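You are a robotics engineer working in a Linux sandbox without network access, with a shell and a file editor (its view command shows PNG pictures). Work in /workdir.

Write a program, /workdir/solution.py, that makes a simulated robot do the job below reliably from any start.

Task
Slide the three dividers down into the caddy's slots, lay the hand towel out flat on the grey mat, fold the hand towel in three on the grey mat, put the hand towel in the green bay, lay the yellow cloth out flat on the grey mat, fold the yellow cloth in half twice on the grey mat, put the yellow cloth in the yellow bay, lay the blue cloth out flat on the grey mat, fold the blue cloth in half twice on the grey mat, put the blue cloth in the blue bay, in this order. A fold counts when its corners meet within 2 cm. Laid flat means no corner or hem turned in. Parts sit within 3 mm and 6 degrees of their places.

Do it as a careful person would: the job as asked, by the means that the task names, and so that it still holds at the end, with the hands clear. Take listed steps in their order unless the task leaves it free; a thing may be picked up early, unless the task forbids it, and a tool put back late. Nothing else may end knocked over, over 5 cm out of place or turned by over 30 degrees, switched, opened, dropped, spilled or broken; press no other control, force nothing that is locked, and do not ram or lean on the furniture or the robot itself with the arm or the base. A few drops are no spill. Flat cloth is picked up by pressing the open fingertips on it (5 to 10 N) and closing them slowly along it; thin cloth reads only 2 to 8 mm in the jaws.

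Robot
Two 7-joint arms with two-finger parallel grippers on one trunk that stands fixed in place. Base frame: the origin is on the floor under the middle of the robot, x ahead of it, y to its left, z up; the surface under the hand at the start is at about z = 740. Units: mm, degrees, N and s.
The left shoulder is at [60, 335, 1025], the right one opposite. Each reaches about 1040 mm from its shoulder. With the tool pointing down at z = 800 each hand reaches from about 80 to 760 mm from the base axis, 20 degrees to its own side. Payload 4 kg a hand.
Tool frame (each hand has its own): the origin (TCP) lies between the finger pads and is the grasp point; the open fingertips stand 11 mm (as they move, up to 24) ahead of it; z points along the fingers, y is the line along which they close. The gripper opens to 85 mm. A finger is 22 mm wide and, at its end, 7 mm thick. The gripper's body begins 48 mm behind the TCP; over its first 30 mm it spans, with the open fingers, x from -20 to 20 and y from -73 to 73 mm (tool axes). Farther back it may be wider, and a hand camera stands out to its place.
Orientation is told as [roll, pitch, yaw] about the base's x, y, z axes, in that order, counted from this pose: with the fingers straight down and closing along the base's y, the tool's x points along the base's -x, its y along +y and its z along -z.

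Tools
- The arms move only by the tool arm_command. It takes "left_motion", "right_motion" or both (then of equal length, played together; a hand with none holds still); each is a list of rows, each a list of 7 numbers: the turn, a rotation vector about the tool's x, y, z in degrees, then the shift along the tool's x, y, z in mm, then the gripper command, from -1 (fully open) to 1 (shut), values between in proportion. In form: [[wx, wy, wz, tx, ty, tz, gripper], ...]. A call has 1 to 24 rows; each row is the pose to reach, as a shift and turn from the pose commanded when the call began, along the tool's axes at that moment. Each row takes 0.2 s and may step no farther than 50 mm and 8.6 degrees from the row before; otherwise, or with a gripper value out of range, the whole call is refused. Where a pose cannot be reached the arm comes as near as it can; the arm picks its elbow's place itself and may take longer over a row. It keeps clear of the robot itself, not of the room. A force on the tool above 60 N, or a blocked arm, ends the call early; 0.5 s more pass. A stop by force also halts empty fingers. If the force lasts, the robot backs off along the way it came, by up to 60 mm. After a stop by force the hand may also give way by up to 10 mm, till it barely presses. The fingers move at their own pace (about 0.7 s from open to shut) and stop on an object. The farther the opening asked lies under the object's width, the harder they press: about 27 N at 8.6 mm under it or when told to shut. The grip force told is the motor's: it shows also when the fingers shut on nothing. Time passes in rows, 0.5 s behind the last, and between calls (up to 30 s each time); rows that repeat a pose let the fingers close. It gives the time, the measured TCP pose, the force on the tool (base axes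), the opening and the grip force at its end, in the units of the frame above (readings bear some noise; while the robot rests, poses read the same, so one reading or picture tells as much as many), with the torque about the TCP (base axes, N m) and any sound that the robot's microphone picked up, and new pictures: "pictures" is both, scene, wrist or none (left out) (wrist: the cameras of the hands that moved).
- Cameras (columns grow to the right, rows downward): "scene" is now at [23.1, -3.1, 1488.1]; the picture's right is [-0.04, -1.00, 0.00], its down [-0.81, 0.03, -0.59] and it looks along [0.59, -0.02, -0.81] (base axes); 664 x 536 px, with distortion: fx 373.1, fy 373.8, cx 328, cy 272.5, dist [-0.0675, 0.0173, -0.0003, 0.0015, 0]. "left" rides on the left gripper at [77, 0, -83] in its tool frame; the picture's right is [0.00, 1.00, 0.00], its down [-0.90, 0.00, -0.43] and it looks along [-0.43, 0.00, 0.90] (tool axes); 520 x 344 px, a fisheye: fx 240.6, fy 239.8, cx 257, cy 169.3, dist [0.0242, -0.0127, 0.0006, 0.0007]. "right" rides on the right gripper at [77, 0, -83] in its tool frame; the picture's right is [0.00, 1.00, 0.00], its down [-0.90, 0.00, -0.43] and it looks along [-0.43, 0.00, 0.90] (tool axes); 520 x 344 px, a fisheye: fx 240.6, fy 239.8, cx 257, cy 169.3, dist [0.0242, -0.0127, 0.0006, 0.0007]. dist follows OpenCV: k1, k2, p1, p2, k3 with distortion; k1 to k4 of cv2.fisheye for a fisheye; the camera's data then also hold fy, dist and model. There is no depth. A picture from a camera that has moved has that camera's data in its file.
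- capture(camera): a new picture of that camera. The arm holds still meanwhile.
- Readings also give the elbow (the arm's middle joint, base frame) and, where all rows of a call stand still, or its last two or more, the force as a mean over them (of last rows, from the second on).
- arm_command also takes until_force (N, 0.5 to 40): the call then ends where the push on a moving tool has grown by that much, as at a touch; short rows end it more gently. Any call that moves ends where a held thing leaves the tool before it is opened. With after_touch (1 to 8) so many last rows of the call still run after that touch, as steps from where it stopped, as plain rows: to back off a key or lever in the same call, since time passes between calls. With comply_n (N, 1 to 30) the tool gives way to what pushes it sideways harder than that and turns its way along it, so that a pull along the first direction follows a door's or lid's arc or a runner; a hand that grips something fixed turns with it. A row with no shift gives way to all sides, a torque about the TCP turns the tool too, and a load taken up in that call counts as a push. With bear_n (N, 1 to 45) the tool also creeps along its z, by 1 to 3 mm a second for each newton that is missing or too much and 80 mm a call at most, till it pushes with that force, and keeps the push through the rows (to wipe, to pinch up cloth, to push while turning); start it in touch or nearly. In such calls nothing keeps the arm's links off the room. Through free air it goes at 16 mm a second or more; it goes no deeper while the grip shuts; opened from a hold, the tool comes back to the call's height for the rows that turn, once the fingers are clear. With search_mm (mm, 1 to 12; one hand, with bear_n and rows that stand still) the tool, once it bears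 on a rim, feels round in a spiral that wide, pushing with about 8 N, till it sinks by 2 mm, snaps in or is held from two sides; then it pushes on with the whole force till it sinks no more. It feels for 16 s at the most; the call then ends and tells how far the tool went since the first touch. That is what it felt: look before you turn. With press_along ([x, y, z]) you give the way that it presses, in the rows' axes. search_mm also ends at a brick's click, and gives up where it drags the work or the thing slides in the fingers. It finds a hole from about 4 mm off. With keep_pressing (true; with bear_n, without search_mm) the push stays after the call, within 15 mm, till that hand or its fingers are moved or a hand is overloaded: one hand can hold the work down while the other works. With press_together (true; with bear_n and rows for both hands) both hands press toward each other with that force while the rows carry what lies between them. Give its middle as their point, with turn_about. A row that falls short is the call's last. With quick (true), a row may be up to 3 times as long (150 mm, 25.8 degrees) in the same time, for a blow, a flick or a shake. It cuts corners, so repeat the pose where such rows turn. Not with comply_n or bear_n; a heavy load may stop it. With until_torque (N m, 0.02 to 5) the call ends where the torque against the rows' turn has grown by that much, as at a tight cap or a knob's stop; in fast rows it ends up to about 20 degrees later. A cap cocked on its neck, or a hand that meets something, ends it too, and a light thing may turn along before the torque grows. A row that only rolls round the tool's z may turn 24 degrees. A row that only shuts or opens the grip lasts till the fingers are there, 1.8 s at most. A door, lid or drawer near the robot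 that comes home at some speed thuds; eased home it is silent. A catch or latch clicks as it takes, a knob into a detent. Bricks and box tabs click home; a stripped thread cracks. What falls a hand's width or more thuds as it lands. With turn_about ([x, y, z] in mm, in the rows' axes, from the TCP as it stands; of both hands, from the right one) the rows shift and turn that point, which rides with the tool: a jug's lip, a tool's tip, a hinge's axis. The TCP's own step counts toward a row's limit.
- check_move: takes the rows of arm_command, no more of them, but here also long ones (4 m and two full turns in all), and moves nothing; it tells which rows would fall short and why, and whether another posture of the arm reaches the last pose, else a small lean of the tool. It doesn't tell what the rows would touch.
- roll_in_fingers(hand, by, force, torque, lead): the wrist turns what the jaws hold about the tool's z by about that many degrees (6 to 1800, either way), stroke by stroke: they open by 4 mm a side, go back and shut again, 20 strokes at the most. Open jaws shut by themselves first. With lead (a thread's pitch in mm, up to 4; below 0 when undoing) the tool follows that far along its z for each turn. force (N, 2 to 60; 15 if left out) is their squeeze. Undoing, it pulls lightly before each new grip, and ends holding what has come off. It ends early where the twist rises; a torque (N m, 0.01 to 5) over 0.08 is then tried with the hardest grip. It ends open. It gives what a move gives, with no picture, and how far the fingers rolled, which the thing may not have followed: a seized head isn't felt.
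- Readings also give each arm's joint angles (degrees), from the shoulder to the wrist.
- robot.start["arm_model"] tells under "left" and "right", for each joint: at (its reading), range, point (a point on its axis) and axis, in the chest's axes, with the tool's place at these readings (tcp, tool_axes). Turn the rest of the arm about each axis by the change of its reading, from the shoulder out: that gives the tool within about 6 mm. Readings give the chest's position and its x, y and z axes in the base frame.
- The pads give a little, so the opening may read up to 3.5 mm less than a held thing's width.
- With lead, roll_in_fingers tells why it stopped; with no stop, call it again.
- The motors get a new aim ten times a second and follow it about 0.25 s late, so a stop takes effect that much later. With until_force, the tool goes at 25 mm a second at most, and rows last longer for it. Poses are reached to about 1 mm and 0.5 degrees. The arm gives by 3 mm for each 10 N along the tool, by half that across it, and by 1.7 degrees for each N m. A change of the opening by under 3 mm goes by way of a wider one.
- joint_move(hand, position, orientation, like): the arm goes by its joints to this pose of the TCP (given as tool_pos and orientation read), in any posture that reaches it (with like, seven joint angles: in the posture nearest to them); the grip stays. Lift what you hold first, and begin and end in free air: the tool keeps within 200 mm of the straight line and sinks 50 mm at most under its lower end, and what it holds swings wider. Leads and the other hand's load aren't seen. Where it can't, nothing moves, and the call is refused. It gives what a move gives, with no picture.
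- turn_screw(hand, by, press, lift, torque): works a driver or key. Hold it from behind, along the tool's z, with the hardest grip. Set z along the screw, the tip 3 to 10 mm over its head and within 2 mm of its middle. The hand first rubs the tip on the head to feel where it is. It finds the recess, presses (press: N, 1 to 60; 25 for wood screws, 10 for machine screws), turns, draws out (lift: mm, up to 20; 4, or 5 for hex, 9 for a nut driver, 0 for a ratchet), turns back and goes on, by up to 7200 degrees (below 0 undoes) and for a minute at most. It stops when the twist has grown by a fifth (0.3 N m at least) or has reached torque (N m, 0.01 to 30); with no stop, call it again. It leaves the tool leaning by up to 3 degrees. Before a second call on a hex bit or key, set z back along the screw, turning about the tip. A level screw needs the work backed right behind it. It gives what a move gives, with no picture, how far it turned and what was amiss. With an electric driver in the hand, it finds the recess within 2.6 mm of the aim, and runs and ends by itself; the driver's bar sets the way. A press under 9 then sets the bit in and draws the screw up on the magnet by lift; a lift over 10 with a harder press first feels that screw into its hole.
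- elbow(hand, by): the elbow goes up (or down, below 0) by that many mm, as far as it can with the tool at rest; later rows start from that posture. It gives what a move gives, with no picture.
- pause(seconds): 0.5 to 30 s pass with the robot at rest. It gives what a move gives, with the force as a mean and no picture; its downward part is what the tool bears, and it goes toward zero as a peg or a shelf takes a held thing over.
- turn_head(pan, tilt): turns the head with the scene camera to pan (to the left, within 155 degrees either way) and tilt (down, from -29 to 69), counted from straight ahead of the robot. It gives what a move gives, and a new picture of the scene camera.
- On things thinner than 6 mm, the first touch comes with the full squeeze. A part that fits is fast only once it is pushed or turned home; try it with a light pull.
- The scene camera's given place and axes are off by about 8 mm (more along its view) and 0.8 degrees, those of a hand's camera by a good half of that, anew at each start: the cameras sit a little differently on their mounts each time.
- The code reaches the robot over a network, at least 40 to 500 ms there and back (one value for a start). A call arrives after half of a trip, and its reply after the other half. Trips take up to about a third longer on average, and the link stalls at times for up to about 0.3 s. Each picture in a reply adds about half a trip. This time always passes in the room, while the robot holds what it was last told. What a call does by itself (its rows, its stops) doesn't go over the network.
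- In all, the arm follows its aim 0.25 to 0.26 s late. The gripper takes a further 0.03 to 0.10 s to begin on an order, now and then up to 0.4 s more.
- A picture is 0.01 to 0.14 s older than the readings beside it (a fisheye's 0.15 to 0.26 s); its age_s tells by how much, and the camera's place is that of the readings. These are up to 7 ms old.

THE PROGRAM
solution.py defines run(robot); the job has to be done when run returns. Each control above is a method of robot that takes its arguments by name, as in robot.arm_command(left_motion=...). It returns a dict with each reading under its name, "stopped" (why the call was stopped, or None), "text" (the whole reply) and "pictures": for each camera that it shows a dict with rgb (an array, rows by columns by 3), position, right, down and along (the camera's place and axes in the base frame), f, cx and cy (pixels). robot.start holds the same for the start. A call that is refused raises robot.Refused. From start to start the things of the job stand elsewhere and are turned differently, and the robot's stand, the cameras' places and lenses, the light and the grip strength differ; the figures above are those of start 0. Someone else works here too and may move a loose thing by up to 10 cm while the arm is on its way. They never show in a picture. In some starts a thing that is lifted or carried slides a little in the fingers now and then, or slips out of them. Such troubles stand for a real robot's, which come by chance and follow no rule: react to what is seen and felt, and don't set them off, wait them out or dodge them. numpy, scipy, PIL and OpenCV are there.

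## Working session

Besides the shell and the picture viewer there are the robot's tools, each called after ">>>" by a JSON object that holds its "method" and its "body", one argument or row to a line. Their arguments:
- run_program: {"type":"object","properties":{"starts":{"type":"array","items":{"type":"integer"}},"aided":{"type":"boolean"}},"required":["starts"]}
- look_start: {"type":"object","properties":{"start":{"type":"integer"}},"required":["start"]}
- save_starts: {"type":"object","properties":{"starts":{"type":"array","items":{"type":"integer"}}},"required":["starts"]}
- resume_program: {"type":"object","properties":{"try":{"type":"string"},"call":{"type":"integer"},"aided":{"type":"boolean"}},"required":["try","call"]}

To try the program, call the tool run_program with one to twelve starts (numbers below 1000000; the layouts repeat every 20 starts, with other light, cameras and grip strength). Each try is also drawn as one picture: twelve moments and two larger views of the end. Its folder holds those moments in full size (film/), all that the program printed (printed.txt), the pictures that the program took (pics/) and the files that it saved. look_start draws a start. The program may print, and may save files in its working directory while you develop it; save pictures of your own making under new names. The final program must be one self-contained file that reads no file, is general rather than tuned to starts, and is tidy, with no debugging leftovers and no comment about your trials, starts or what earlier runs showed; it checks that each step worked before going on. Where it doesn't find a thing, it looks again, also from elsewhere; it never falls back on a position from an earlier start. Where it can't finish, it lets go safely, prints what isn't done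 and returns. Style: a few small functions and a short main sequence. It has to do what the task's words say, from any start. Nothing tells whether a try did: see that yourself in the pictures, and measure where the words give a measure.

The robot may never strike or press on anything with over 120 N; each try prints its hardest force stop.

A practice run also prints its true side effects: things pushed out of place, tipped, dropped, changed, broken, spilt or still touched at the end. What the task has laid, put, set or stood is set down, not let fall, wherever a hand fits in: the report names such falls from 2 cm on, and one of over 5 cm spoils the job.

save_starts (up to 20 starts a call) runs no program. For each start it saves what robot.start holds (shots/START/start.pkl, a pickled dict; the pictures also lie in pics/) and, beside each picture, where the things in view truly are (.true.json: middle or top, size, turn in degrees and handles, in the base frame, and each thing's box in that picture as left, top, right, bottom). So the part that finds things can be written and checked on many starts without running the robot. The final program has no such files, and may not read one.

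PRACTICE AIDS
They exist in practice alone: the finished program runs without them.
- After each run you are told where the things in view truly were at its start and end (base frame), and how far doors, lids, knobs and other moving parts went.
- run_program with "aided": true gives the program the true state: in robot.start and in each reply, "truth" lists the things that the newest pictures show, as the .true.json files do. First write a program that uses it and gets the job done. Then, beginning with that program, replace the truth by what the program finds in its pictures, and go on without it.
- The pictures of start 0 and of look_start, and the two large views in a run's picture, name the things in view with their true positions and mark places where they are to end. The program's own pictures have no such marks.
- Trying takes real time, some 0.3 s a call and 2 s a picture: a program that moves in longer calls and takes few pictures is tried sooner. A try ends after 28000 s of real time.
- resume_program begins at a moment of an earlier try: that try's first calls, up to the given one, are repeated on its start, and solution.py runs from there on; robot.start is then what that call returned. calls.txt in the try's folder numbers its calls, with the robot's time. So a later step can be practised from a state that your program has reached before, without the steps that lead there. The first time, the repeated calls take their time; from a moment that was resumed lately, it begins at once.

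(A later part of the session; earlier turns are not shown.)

View /workdir/view/m.png

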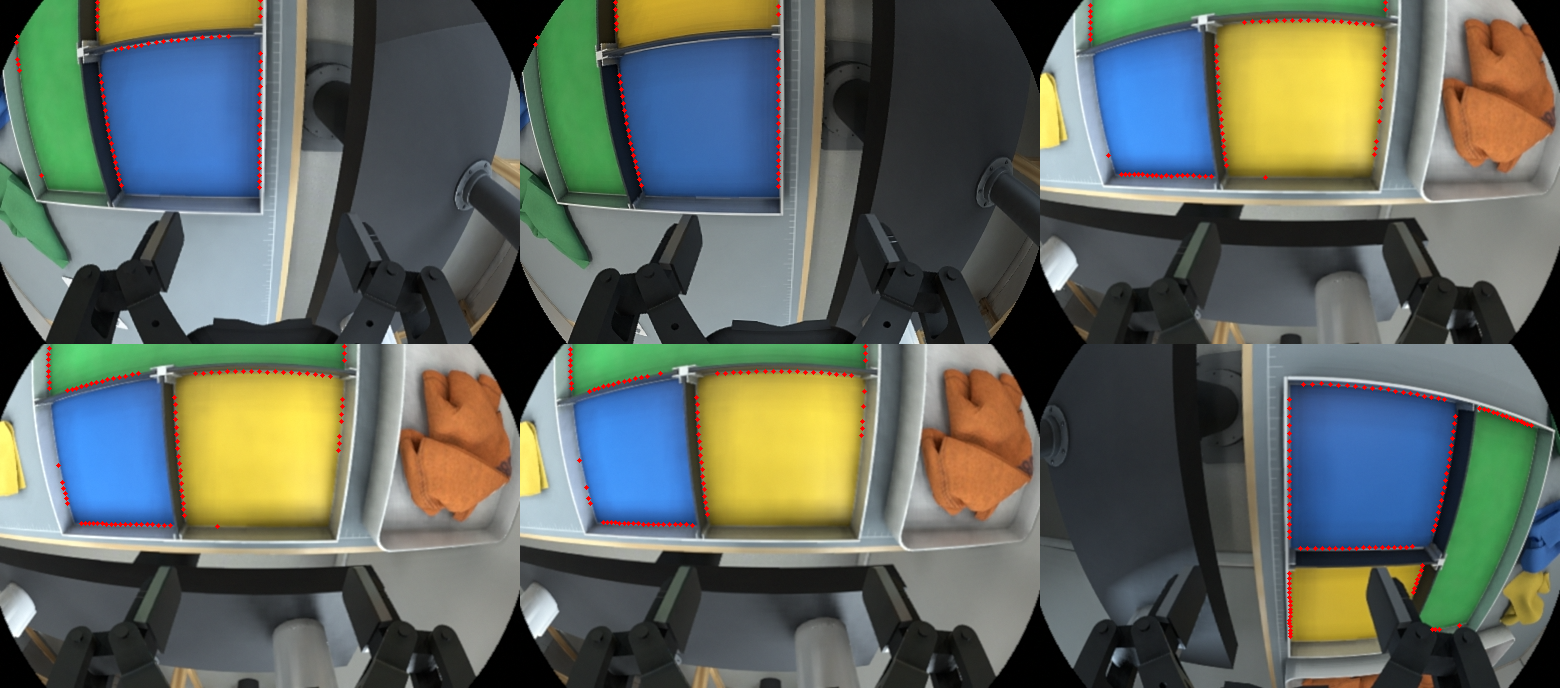

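```bash
cd /workdir && wc -l src/*.py && cat src/base.py src/vision.py
```

```text
  142 src/base.py
  251 src/caddy.py
  431 src/cloth.py
  112 src/dev.py
  312 src/dividers.py
   88 src/main.py
  222 src/rig.py
  193 src/sight.py
  127 src/vision.py
 1878 total
"""Slides three dividers into the caddy, then spreads, folds and stows the hand towel and two cloths.

Lengths are in mm and angles in degrees. A hand's pose is [x, y, z, roll, pitch, yaw], as the robot reads it;
a thing's pose on the table is [x, y, yaw].
"""
from collections import namedtuple
from contextlib import suppress
from itertools import combinations, permutations, product

import cv2
import numpy as np
from scipy import ndimage
from scipy.optimize import least_squares, minimize
from scipy.spatial.transform import Rotation

HANDS = ("left", "right")
SIDE = {"left": 1, "right": -1}
SHOULDER = {"left": np.array([60.0, 335.0, 1025.0]), "right": np.array([60.0, -335.0, 1025.0])}
PARK = {"left": np.array([330.0, 560.0, 1020.0, 0, 0, 130.0]), "right": np.array([380.0, -400.0, 1020.0, 0, 0, -110.0])}
STANDBY = np.array([370.0, -215.0, 965.0, 0, 0, -30.0])        # where the right hand waits while the left one works
UPPER_ARM, FOREARM, WRIST = 421.0, 314.0, 310.0
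ARM_SPAN = 718.0                    # the farthest that a wrist is sent from its shoulder
TIP = 23.0                          # the nearly shut fingertips stand this far ahead of the TCP
OPEN = 85.0
GRIPPER = np.array([(0, 0, 0, 22), (0, 45, -55, 28), (0, -45, -55, 28), (77, 0, -85, 35), (0, 0, -110, 48), (-42, 0, -122, 28),
                    (55, 0, -170, 42), (0, 0, -175, 52), (0, 0, -240, 58)], float)       # balls in the tool's frame
# Balls along the arm: the shares that wrist, elbow and shoulder have in their middles, and their radii.
LIMBS = np.array([(1 - k / 6, k / 6, 0, radius) for k, radius in enumerate((62, 59, 58, 58, 60, 68, 80))]
                 + [(0, k / 4, 1 - k / 4, 70 + 2.5 * k) for k in range(4)])


class Trouble(Exception):
    """A step did not work out."""


# ---------------------------------------------------------------- geometry

def heading(degrees):
    return np.array([np.cos(np.radians(degrees)), np.sin(np.radians(degrees))])


def bearing(vector):
    return np.degrees(np.arctan2(vector[1], vector[0]))


def wrap(degrees, period=360):
    return (degrees + period / 2) % period - period / 2


def length(vectors):
    return np.sqrt(np.square(vectors).sum(-1))


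def unit(vector):
    return vector / (length(vector) + 1e-9)


def placed(pose, points):
    """Plane points, given in the frame of a thing at pose, in the base frame."""
    c, s = heading(pose[2])
    return np.asarray(points, float) @ np.array([[c, s], [-s, c]]) + pose[:2]


def local(pose, points):
    """The inverse of placed."""
    return placed([0, 0, -pose[2]], np.asarray(points, float)[..., :2] - pose[:2])


def box(middle, way, depth, breadth):
    """The corners of a rectangle that is so deep along way."""
    return placed([*middle, way], np.array([(1, 1), (-1, 1), (-1, -1), (1, -1)]) * (depth / 2, breadth / 2))


def at_height(points, z):
    points = np.asarray(points, float)[..., :2]
    return np.concatenate([points, np.broadcast_to(z, points.shape[:-1])[..., None]], -1)


def grid(low, high, cell):
    return np.stack(np.meshgrid(*[np.arange(a, b + cell / 2, cell) for a, b in zip(low, high)], indexing="ij"), -1)


def tool_axes(pose):
    (cr, cp, cy), (sr, sp, sy) = heading(pose[3:]).tolist()
    return np.array([[-cy * cp, cy * sp * sr - sy * cr, -cy * sp * cr - sy * sr],
                     [-sy * cp, sy * sp * sr + cy * cr, -sy * sp * cr + cy * sr],
                     [sp, cp * sr, -cp * cr]])


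def shifted(pose, dx=0.0, dy=0.0, dz=0.0):
    return np.asarray(pose, float) + [dx, dy, dz, 0, 0, 0]


def wind(hand, pose):
    """How far the wrist is wound, 0 to 360: at either end its last joint meets a stop."""
    return (SIDE[hand] * (pose[5] - bearing(pose[:2] - SHOULDER[hand][:2])) + 10) % 360


def winding(hand, before, after):
    """By how much the short turn from one pose to another winds the wrist."""
    swing = wrap(bearing(after[:2] - SHOULDER[hand][:2]) - bearing(before[:2] - SHOULDER[hand][:2]))
    return SIDE[hand] * (wrap(after[5] - before[5]) - swing)


def limbs(hand, pose):
    """Where the wrist and the elbow are, with the elbow up."""
    wrist = pose[:3] - WRIST * tool_axes(pose)[:, 2]
    arm = wrist - SHOULDER[hand]
    span = length(arm)
    cosine = (span ** 2 + UPPER_ARM ** 2 - FOREARM ** 2) / (2 * span * UPPER_ARM)
    slope = np.arcsin(arm[2] / span) + np.arccos(min(cosine, 1))
    return wrist, SHOULDER[hand] + UPPER_ARM * np.array([*np.cos(slope) * unit(arm[:2]), np.sin(slope)])


def strain(hand, pose):
    """0 for a pose that the arm reaches with ease and its elbow up, else about how many mm or degrees are lacking."""
    wrist, elbow = limbs(hand, pose)
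    span, bend = length(wrist - SHOULDER[hand]), np.degrees(np.arccos(unit(pose[:3] - wrist) @ unit(wrist - elbow)))
    ahead = (elbow - SHOULDER[hand])[:2] @ unit((wrist - SHOULDER[hand])[:2])
    at_chest = min(215 - wrist[0], 120 - SIDE[hand] * wrist[1])
    lacking = span - ARM_SPAN, 275 - span, abs(wind(hand, pose) - 183) - 150, bend - 108, (30 - ahead) / 5, at_chest
    return sum(max(lack, 0) for lack in lacking)


def balls(hand, pose, drift=None):
    """Balls, as rows of middle and radius, that cover a gripper and its arm; larger ones if the elbow's drift isn't known."""
    wrist, elbow = limbs(hand, pose)
    elbow, spare = (elbow, 24) if drift is None else (elbow + drift, 0)
    cover = np.concatenate([GRIPPER, LIMBS[:, :3] @ np.array([(*wrist, 0), (*elbow, spare), (*SHOULDER[hand], 0)])])
    cover[:len(GRIPPER), :3] = pose[:3] + GRIPPER[:, :3] @ tool_axes(pose).T
    cover[len(GRIPPER):, 3] += LIMBS[:, 3]
    return cover


def other(hand):
    return HANDS[hand == "left"]


def overlaps(left, right):
    """How deep each ball of one arm lies in each ball of the other."""
    left, right = left[..., :, None, :], right[..., None, :, :]
    return left[..., 3] + right[..., 3] - length(left[..., :3] - right[..., :3])


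# ---------------------------------------------------------------- pictures

AXES = ("right", "down", "along")


class View:
    """A picture with its camera; mount is the camera's error (turn in rad, shift in mm, camera axes)."""

    def __init__(self, picture, mount=np.zeros(6)):
        self.rgb = picture["rgb"]
        axes = np.column_stack([picture[k] for k in AXES])
        self.axes = axes @ Rotation.from_rotvec(mount[:3]).as_matrix()
        self.origin = np.asarray(picture["position"]) + axes @ mount[3:]
        self.focal = np.array([picture["f"], picture.get("fy", picture["f"])])
        self.centre = np.array([picture["cx"], picture["cy"]])
        self.dist = np.asarray(picture.get("dist", np.zeros(5)), float)
        self.fisheye = picture.get("model") == "fisheye"
        rows, columns = np.indices(self.rgb.shape[:2])
        aside, below = np.abs(columns - self.centre[0]), rows - self.centre[1]
        inside = (np.hypot(aside, below) < 250) & (below < np.where(aside < 62, 140, np.clip(aside - 80, 32, 85)))
        self.clear = np.float32(inside | (not self.fisheye))    # 0 where a hand's open fingers or the lens's rim show

    def project(self, points):
        """Pixels of base-frame points; those behind the camera land far outside the picture."""
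        q = (np.asarray(points, float) - self.origin) @ self.axes
        if self.fisheye:
            r = np.hypot(q[..., 0], q[..., 1]) + 1e-9
            a = np.arctan2(r, q[..., 2])
            bent = a * np.polyval([*self.dist[3::-1], 1], np.minimum(a, 1.4) ** 2)
            flat = q[..., :2] * (bent / r)[..., None]
        else:
            k1, k2, p1, p2, k3 = self.dist
            x, y = np.moveaxis(q[..., :2] / np.maximum(q[..., 2:], 1e-3), -1, 0)
            s = np.minimum(x * x + y * y, 3.0)
            gain = 1 + s * (k1 + s * (k2 + s * k3))
            flat = np.stack([x * gain + 2 * p1 * x * y + p2 * (s + 2 * x * x),
                             y * gain + 2 * p2 * x * y + p1 * (s + 2 * y * y)], -1)
        return np.clip(flat * self.focal + self.centre, -1e4, 1e4)

    def rays(self, pixels):
        flat = ((np.asarray(pixels, float) - self.centre) / self.focal).reshape(-1, 1, 2)
        undo = cv2.fisheye.undistortPoints if self.fisheye else cv2.undistortPoints
        flat = undo(flat, np.eye(3), self.dist).reshape(-1, 2)
        rays = np.column_stack([flat, np.ones(len(flat))]) @ self.axes.T
        return (rays / np.linalg.norm(rays, axis=1, keepdims=True)).reshape(*np.shape(pixels)[:-1], 3)

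    def on_level(self, pixels, z):
        rays = self.rays(pixels)
        return self.origin + rays * ((z - self.origin[2]) / rays[..., 2:])

    def sample(self, image, points, outside=0):
        """The values of image, a picture of this camera, at a grid of base-frame points."""
        pixels = self.project(points).astype(np.float32)
        return cv2.remap(image, pixels[..., 0], pixels[..., 1], cv2.INTER_LINEAR, borderValue=outside)


def tint(rgb, colour):
    """How strongly each pixel has this colour: 0 or less for grey, over 0.2 for a bay or a cloth."""
    r, g, b = np.moveaxis(rgb.astype(np.float32), -1, 0)
    lead = {"green": g - np.maximum(r, b), "blue": np.minimum(b - g, (b - r) / 2),
            "yellow": (np.minimum(r, g) - b - 1.5 * np.abs(r - g)) * 0.8}[colour]
    return lead / (np.maximum(np.maximum(r, g), b) + 8)


def hues(rgb):
    """Each pixel's red and blue against its green, which light and shade leave as they are."""
    logs = np.log(rgb + np.float32(4))
    return logs[..., ::2] - logs[..., 1:2]


def lightness(rgb):
    """Brightness, in which the bays' colours count about as light as the mat."""
    return (rgb * np.float32([1.3, 1.15, 1.0])).max(-1) + 1


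def darkness(light, cell):
    """By what share each point of a picture with cells so large is darker than what lies round it."""
    return 1 - light / ndimage.grey_closing(light, int(48 / cell))


def matches(image, points, pattern, reach, yaws):
    """At each of a grid of points: how well pattern (weights over its own plane) fits the image, and at which yaw."""
    cell = points[1, 0, 0] - points[0, 0, 0]
    rim = np.round(np.asarray(reach) / cell).astype(int)
    padded = cv2.copyMakeBorder(image.astype(np.float32), rim[0], rim[0], rim[1], rim[1], cv2.BORDER_CONSTANT)
    around = grid(-rim * cell, rim * cell, cell)
    scores, turns = np.full(points.shape[:2], -np.inf), np.zeros(points.shape[:2])
    for yaw in yaws:
        weights = pattern(local([0, 0, yaw], around)).astype(np.float32)
        score = cv2.matchTemplate(padded, weights, cv2.TM_CCORR) / weights.clip(0).sum()
        turns[score > scores] = yaw
        scores = np.maximum(scores, score)
    return scores, turns


def peak(points, scores, turns):
    spot = np.unravel_index(scores.argmax(), scores.shape)
    return np.array([*points[spot], turns[spot]]), scores[spot]


def lookup(image, points, spots):
    """The values at spots of an image that lies over a grid of points."""
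    index = (np.asarray(spots) - points[0, 0]) / (points[1, 0, 0] - points[0, 0, 0])
    return ndimage.map_coordinates(image, np.moveaxis(index, -1, 0), np.float32, order=1, mode="nearest")


def fit_box(image, points, pose, half, give=(0, 0)):
    """Refines the pose of a box that is 1 in the image; a half size may change where give is 1.

    Returns the pose, the half sizes and the contrast across the outline.
    """
    def contrast(x):
        border = outline * (half + give * x[3:])
        inner, outer = (lookup(smooth, points, placed(x[:3], border + k * normals)) for k in (-1.3 * cell, 1.3 * cell))
        return np.mean(inner - outer)

    long, short = np.linspace(-0.94, 0.94, 24), np.linspace(-0.6, 0.6, 8)
    outline = np.array([(u, k) for k in (-1, 1) for u in long] + [(k, v) for k in (-1, 1) for v in short])
    normals = np.trunc(outline)
    smooth, cell = ndimage.gaussian_filter(image, 0.9), points[1, 0, 0] - points[0, 0, 0]
    x = np.array([*pose, 0, 0])
    for step in (3.0, 1.0):
        simplex = x + step * np.vstack([np.zeros(5), np.diag([1, 1, 0.6, 1, 1])])
        x = minimize(lambda x: -contrast(x), x, method="Nelder-Mead", options={"initial_simplex": simplex}).x
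    return x[:3], half + give * x[3:], contrast(x)
```

```bash
cd /workdir && cat src/rig.py
```

```text
# ---------------------------------------------------------------- the robot

class Arm:
    """An arm's joints, for foreseeing where its elbow goes."""

    def __init__(self, model, chest):
        self.zero, self.axes, self.tool = np.array(model["at"]), np.array(model["axis"]), np.array(model["tool_axes"]).T
        self.stops = np.transpose(model["range"])
        self.links = np.diff([*model["point"], model["tcp"]], axis=0, prepend=[np.negative(chest)])

    def elbows(self, angles, poses):
        """The elbow's places as the tool goes through these poses with the least turning of the joints."""
        found = []
        for pose in np.repeat(poses, 2, axis=0):
            frames = [np.eye(3)]
            for turn in Rotation.from_rotvec(self.axes * (angles - self.zero)[:, None], degrees=True).as_matrix():
                frames.append(frames[-1] @ turn)
            points = np.einsum("nij,nj->ni", frames, self.links).cumsum(0)
            axes = np.einsum("nij,nj->ni", frames[:-1], self.axes)
            rates = np.vstack([np.cross(axes, points[-1] - points[:-1]).T / 300, axes.T])
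            error = [*(pose[:3] - points[-1]) / 300, *Rotation.from_matrix(tool_axes(pose) @ (frames[-1] @ self.tool).T).as_rotvec()]
            change = np.degrees(rates.T @ np.linalg.solve(rates @ rates.T + 2e-3 * np.eye(6), error))
            angles = np.clip(angles + change.clip(-12, 12), *self.stops)
            found.append(points[3])
        return found[1::2]


def in_steps(paths, speed):
    """Paths of equally many poses, cut into steps that take one row each."""
    steps = [np.diff(path, axis=0) for path in paths]
    counts = np.max([np.maximum(length(s[:, :3]) / (0.2 * speed), length(s[:, 3:]) / 7.0) for s in steps], axis=0)
    marks = np.concatenate([[0], *[i + np.arange(1, n + 1) / n for i, n in enumerate(np.ceil(counts - 0.02).clip(1))]])
    return [np.column_stack([np.interp(marks, range(len(path)), column) for column in path.T]) for path in paths]


def schedule(costs):
    """The cheapest way from the first corner of a table to the last, going on by a row, a column or both; and its cost."""
    best = {(0, 0): (0.0, [(0, 0)])}
    for i, j in list(np.ndindex(costs.shape))[1:]:
        cost, way = min((best[at] for at in ((i - 1, j - 1), (i - 1, j), (i, j - 1)) if at in best), key=lambda b: b[0])
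        best[i, j] = cost + costs[i, j], way + [(i, j)]
    return best[costs.shape[0] - 1, costs.shape[1] - 1]


class Rig:
    """The robot, driven by poses in the base frame."""

    def __init__(self, robot):
        self.robot, self.last = robot, robot.start
        self.opening = dict.fromkeys(HANDS, OPEN)
        self.mounts = {camera: np.zeros(6) for camera in (*HANDS, "scene")}
        self.arms = {hand: Arm(robot.start["arm_model"][hand], robot.start["chest position"]) for hand in HANDS}
        self.seats = {}
        for hand in HANDS:
            picture, pose = robot.start["pictures"][hand], self.pose(hand)
            self.seats[hand] = np.array([picture["position"] - pose[:3], *[picture[k] for k in AXES]]) @ tool_axes(pose)

    def pose(self, hand):
        return np.array([*self.last[hand + "_tool_pos"], *self.last[hand + "_orientation"]], float)

    def width(self, hand):
        return self.last[hand + "_width"]

    def holds(self, hand):
        return self.opening[hand] == 0 and self.width(hand) > 0.7

    def twisted(self, hand):
        """Whether the shoulder has turned over into the posture that leaves its joints little room."""
        first, _, third = np.abs(self.last[hand + "_joint angles"][:3])
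        return first > 112 or third > 120

    def force(self, hand):
        return np.array(self.last.get(hand + "_mean force", self.last[hand + "_contact_force"]), float)

    def unwound(self, hand, poses):
        """The hand's pose and then these, with yaws that lead the wrist round the way that is free."""
        path = np.vstack([self.pose(hand), poses])
        winds = np.array([wind(hand, pose) for pose in path])
        guess = 185 - self.last[hand + "_joint angles"][6]
        winds[0] = guess + wrap(winds[0] - guess)
        for i in range(1, len(path)):
            short = wrap(path[i, 5] - path[i - 1, 5])
            near = winds[i - 1] + SIDE[hand] * short
            winds[i] = near + wrap(winds[i] - near) if abs(short) < 20 else winds[i]
            path[i, 5] = path[i - 1, 5] + short + SIDE[hand] * 360 * round((winds[i] - near) / 360)
        return path

    def move(self, goals, speed=220.0, opening=None, rest=0, **options):
        """Takes the hands together through their poses (one or a list each). Tells why it stopped early, or None."""
        paths = dict(zip(goals, in_steps([self.unwound(hand, poses) for hand, poses in goals.items()], speed)))
        count = len(paths[next(iter(goals))]) - 1
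        order = np.arange(1, count + rest + 1).clip(0, count)
        self.opening.update({hand: opening for hand in goals if opening is not None})
        for part in np.array_split(order, -(-len(order) // 24)):
            if self.command({hand: self.rows(hand, path[part]) for hand, path in paths.items()}, **options):
                break
        return self.last["stopped"]

    def drifts(self, hand, path):
        """How far the elbow will be from its highest place at each pose of a path."""
        elbows = self.arms[hand].elbows(np.array(self.last[hand + "_joint angles"]), path)
        return [elbow - limbs(hand, pose)[1] for pose, elbow in zip(path, elbows)]

    def sweep(self, hand, path):
        """The arm's balls at each pose of a path."""
        return np.array([balls(hand, *step) for step in zip(path, self.drifts(hand, path))])

    def clash(self, goals):
        """How far the arms would run into each other on a move through these poses."""
        paths = dict(zip(goals, in_steps([self.unwound(hand, poses) for hand, poses in goals.items()], 240)))
        depth = overlaps(*[self.sweep(hand, paths.get(hand, [self.pose(hand)])) for hand in HANDS]).max((1, 2))
        return depth.max() - max(depth[0] - 5, 0)

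    def route(self, goals):
        """Poses, row by row, that take both hands to their goals past each other; and how near that brings the arms."""
        options = {hand: [] for hand in HANDS}
        for hand, goal in goals.items():
            ends = self.pose(hand), goal
            asides = [shifted(end, *unit(PARK[hand][:2] - end[:2]) * min(length(PARK[hand][:2] - end[:2]), 160), 30) for end in ends]
            for poses in ([goal], [asides[0], goal], [asides[1], goal], [*asides, goal]):
                path, = in_steps([self.unwound(hand, poses)], 240)
                options[hand].append((path, self.sweep(hand, path)))
        plans = []
        for (left, left_balls), (right, right_balls) in product(*options.values()):
            depth = overlaps(left_balls[:, None], right_balls[None]).max((2, 3))
            cost, way = schedule(1 + ((depth + 25).clip(0) / 12) ** 2)
            i, j = np.transpose(way)
            plans.append((cost, {"left": left[i[1:]], "right": right[j[1:]]}, depth[i, j].max() - max(depth[0, 0], 0)))
            if depth[i, j].max() < -25:
                break
        return min(plans, key=lambda plan: plan[0])[1:]

    def swing(self, hand, pose):
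        """Takes a hand through free air to a pose, into the posture with the elbow up, which plain moves drift away from."""
        like = [-SIDE[hand] * bearing(pose[:2] - SHOULDER[hand][:2]) - 10, 35, -12, 85, 5, 60, 185 - wind(hand, pose)]
        try:
            self.last = self.robot.joint_move(hand=hand, position=pose[:3].tolist(), orientation=wrap(pose[3:]).tolist(),
                                              like=list(map(float, like)))
        except self.robot.Refused:
            self.move({hand: pose})

    def rows(self, hand, poses):
        """Rows for arm_command; if the arm lags far behind the first pose, the gap is closed bit by bit."""
        now = self.pose(hand)
        axes, rows = tool_axes(now), []
        for pose in np.asarray(poses):
            turn = Rotation.from_matrix(axes.T @ tool_axes(pose)).as_rotvec(degrees=True)
            row = np.concatenate([turn, (pose[:3] - now[:3]) @ axes])
            before = rows[-1] if rows else np.zeros(6)
            step = row - before
            rows.append(before + step / max(1.0, length(step[:3]) / 8.4, length(step[3:]) / 49.0))
        return [[*map(float, row), grip_command(self.opening[hand])] for row in rows]

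    def command(self, rows, **options):
        try:
            self.last = self.robot.arm_command(**{hand + "_motion": r for hand, r in rows.items()}, **options)
        except self.robot.Refused as refusal:
            raise Trouble(f"a move was refused: {refusal}") from None
        return self.last["stopped"]

    def grip(self, hands, opening, rows=2, follow=None, **options):
        """Moves the fingers to an opening over so many rows; follow may give a hand's pose for each opening on the way."""
        motions = {}
        for hand in hands:
            gaps = np.linspace(self.opening[hand], opening, rows + 1)[[*range(1, rows + 1), -1]]
            moves = self.rows(hand, [follow(hand, gap) for gap in gaps]) if follow else [[0.0] * 7] * len(gaps)
            motions[hand] = [[*move[:6], grip_command(gap)] for move, gap in zip(moves, gaps)]
            self.opening[hand] = opening
        return self.command(motions, **options)

    def settle(self, *hands):
        """Brings an elbow that has drifted aside back up."""
        for hand in hands:
            drift = limbs(hand, self.pose(hand))[1] - self.last[hand + "_elbow"]
            if length(drift) > 70:
                with suppress(self.robot.Refused):
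                    self.last = self.robot.elbow(hand=hand, by=float(np.clip(drift[2] + 5, 5, 200)))

    def picture(self, camera):
        """A new picture; a hand's camera is placed by the hand's own reading, so that seeing and moving agree."""
        picture = dict(self.robot.capture(camera=camera)["pictures"][camera])
        if camera in HANDS:
            pose = self.pose(camera)
            seat = self.seats[camera] @ tool_axes(pose).T
            picture.update(zip(AXES, seat[1:]), position=pose[:3] + seat[0])
        return picture

    def look(self, camera):
        return View(self.picture(camera), self.mounts[camera])

    def head_views(self):
        """Views of the head's camera: straight ahead, to both sides, and ahead again."""
        for turn in (None, (25, 50), (-25, 50), (0, 54)):
            if turn or abs(self.last["head pan, tilt"][0]) > 12:
                pan, tilt = turn or (0, 54)
                self.last = self.robot.turn_head(pan=pan, tilt=tilt)
            yield self.look("scene")

    def viewpoint(self, hand, eye, yaw, pitch=0.0):
        """The hand's pose that has its camera at eye."""
        pose = np.array([0, 0, 0, 0, pitch, yaw], float)
        pose[:3] = eye - tool_axes(pose) @ self.seats[hand][0]
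        return pose

    def overlook(self, hand, point, height, yaw, pitch=0.0, aim=16.0):
        """The hand's pose that has its camera so high over a point, which it sees aim degrees off the fingers' line."""
        back = height * np.tan(np.radians(aim - pitch)) * heading(yaw)
        return self.viewpoint(hand, point + np.array([*-back, height]), yaw, pitch)

    def travel(self, goals, clear, **options):
        """Moves the hands by way of the height clear, or higher."""
        routes = {}
        for hand, goal in goals.items():
            now = self.pose(hand)
            routes[hand] = [shifted(now, dz=max(clear - now[2], 0)), shifted(goal, dz=max(clear - goal[2], 0)), goal]
        return self.move(routes, **options)


def grip_command(opening):
    return float(np.clip(1 - 2 * opening / OPEN, -1, 1))
```

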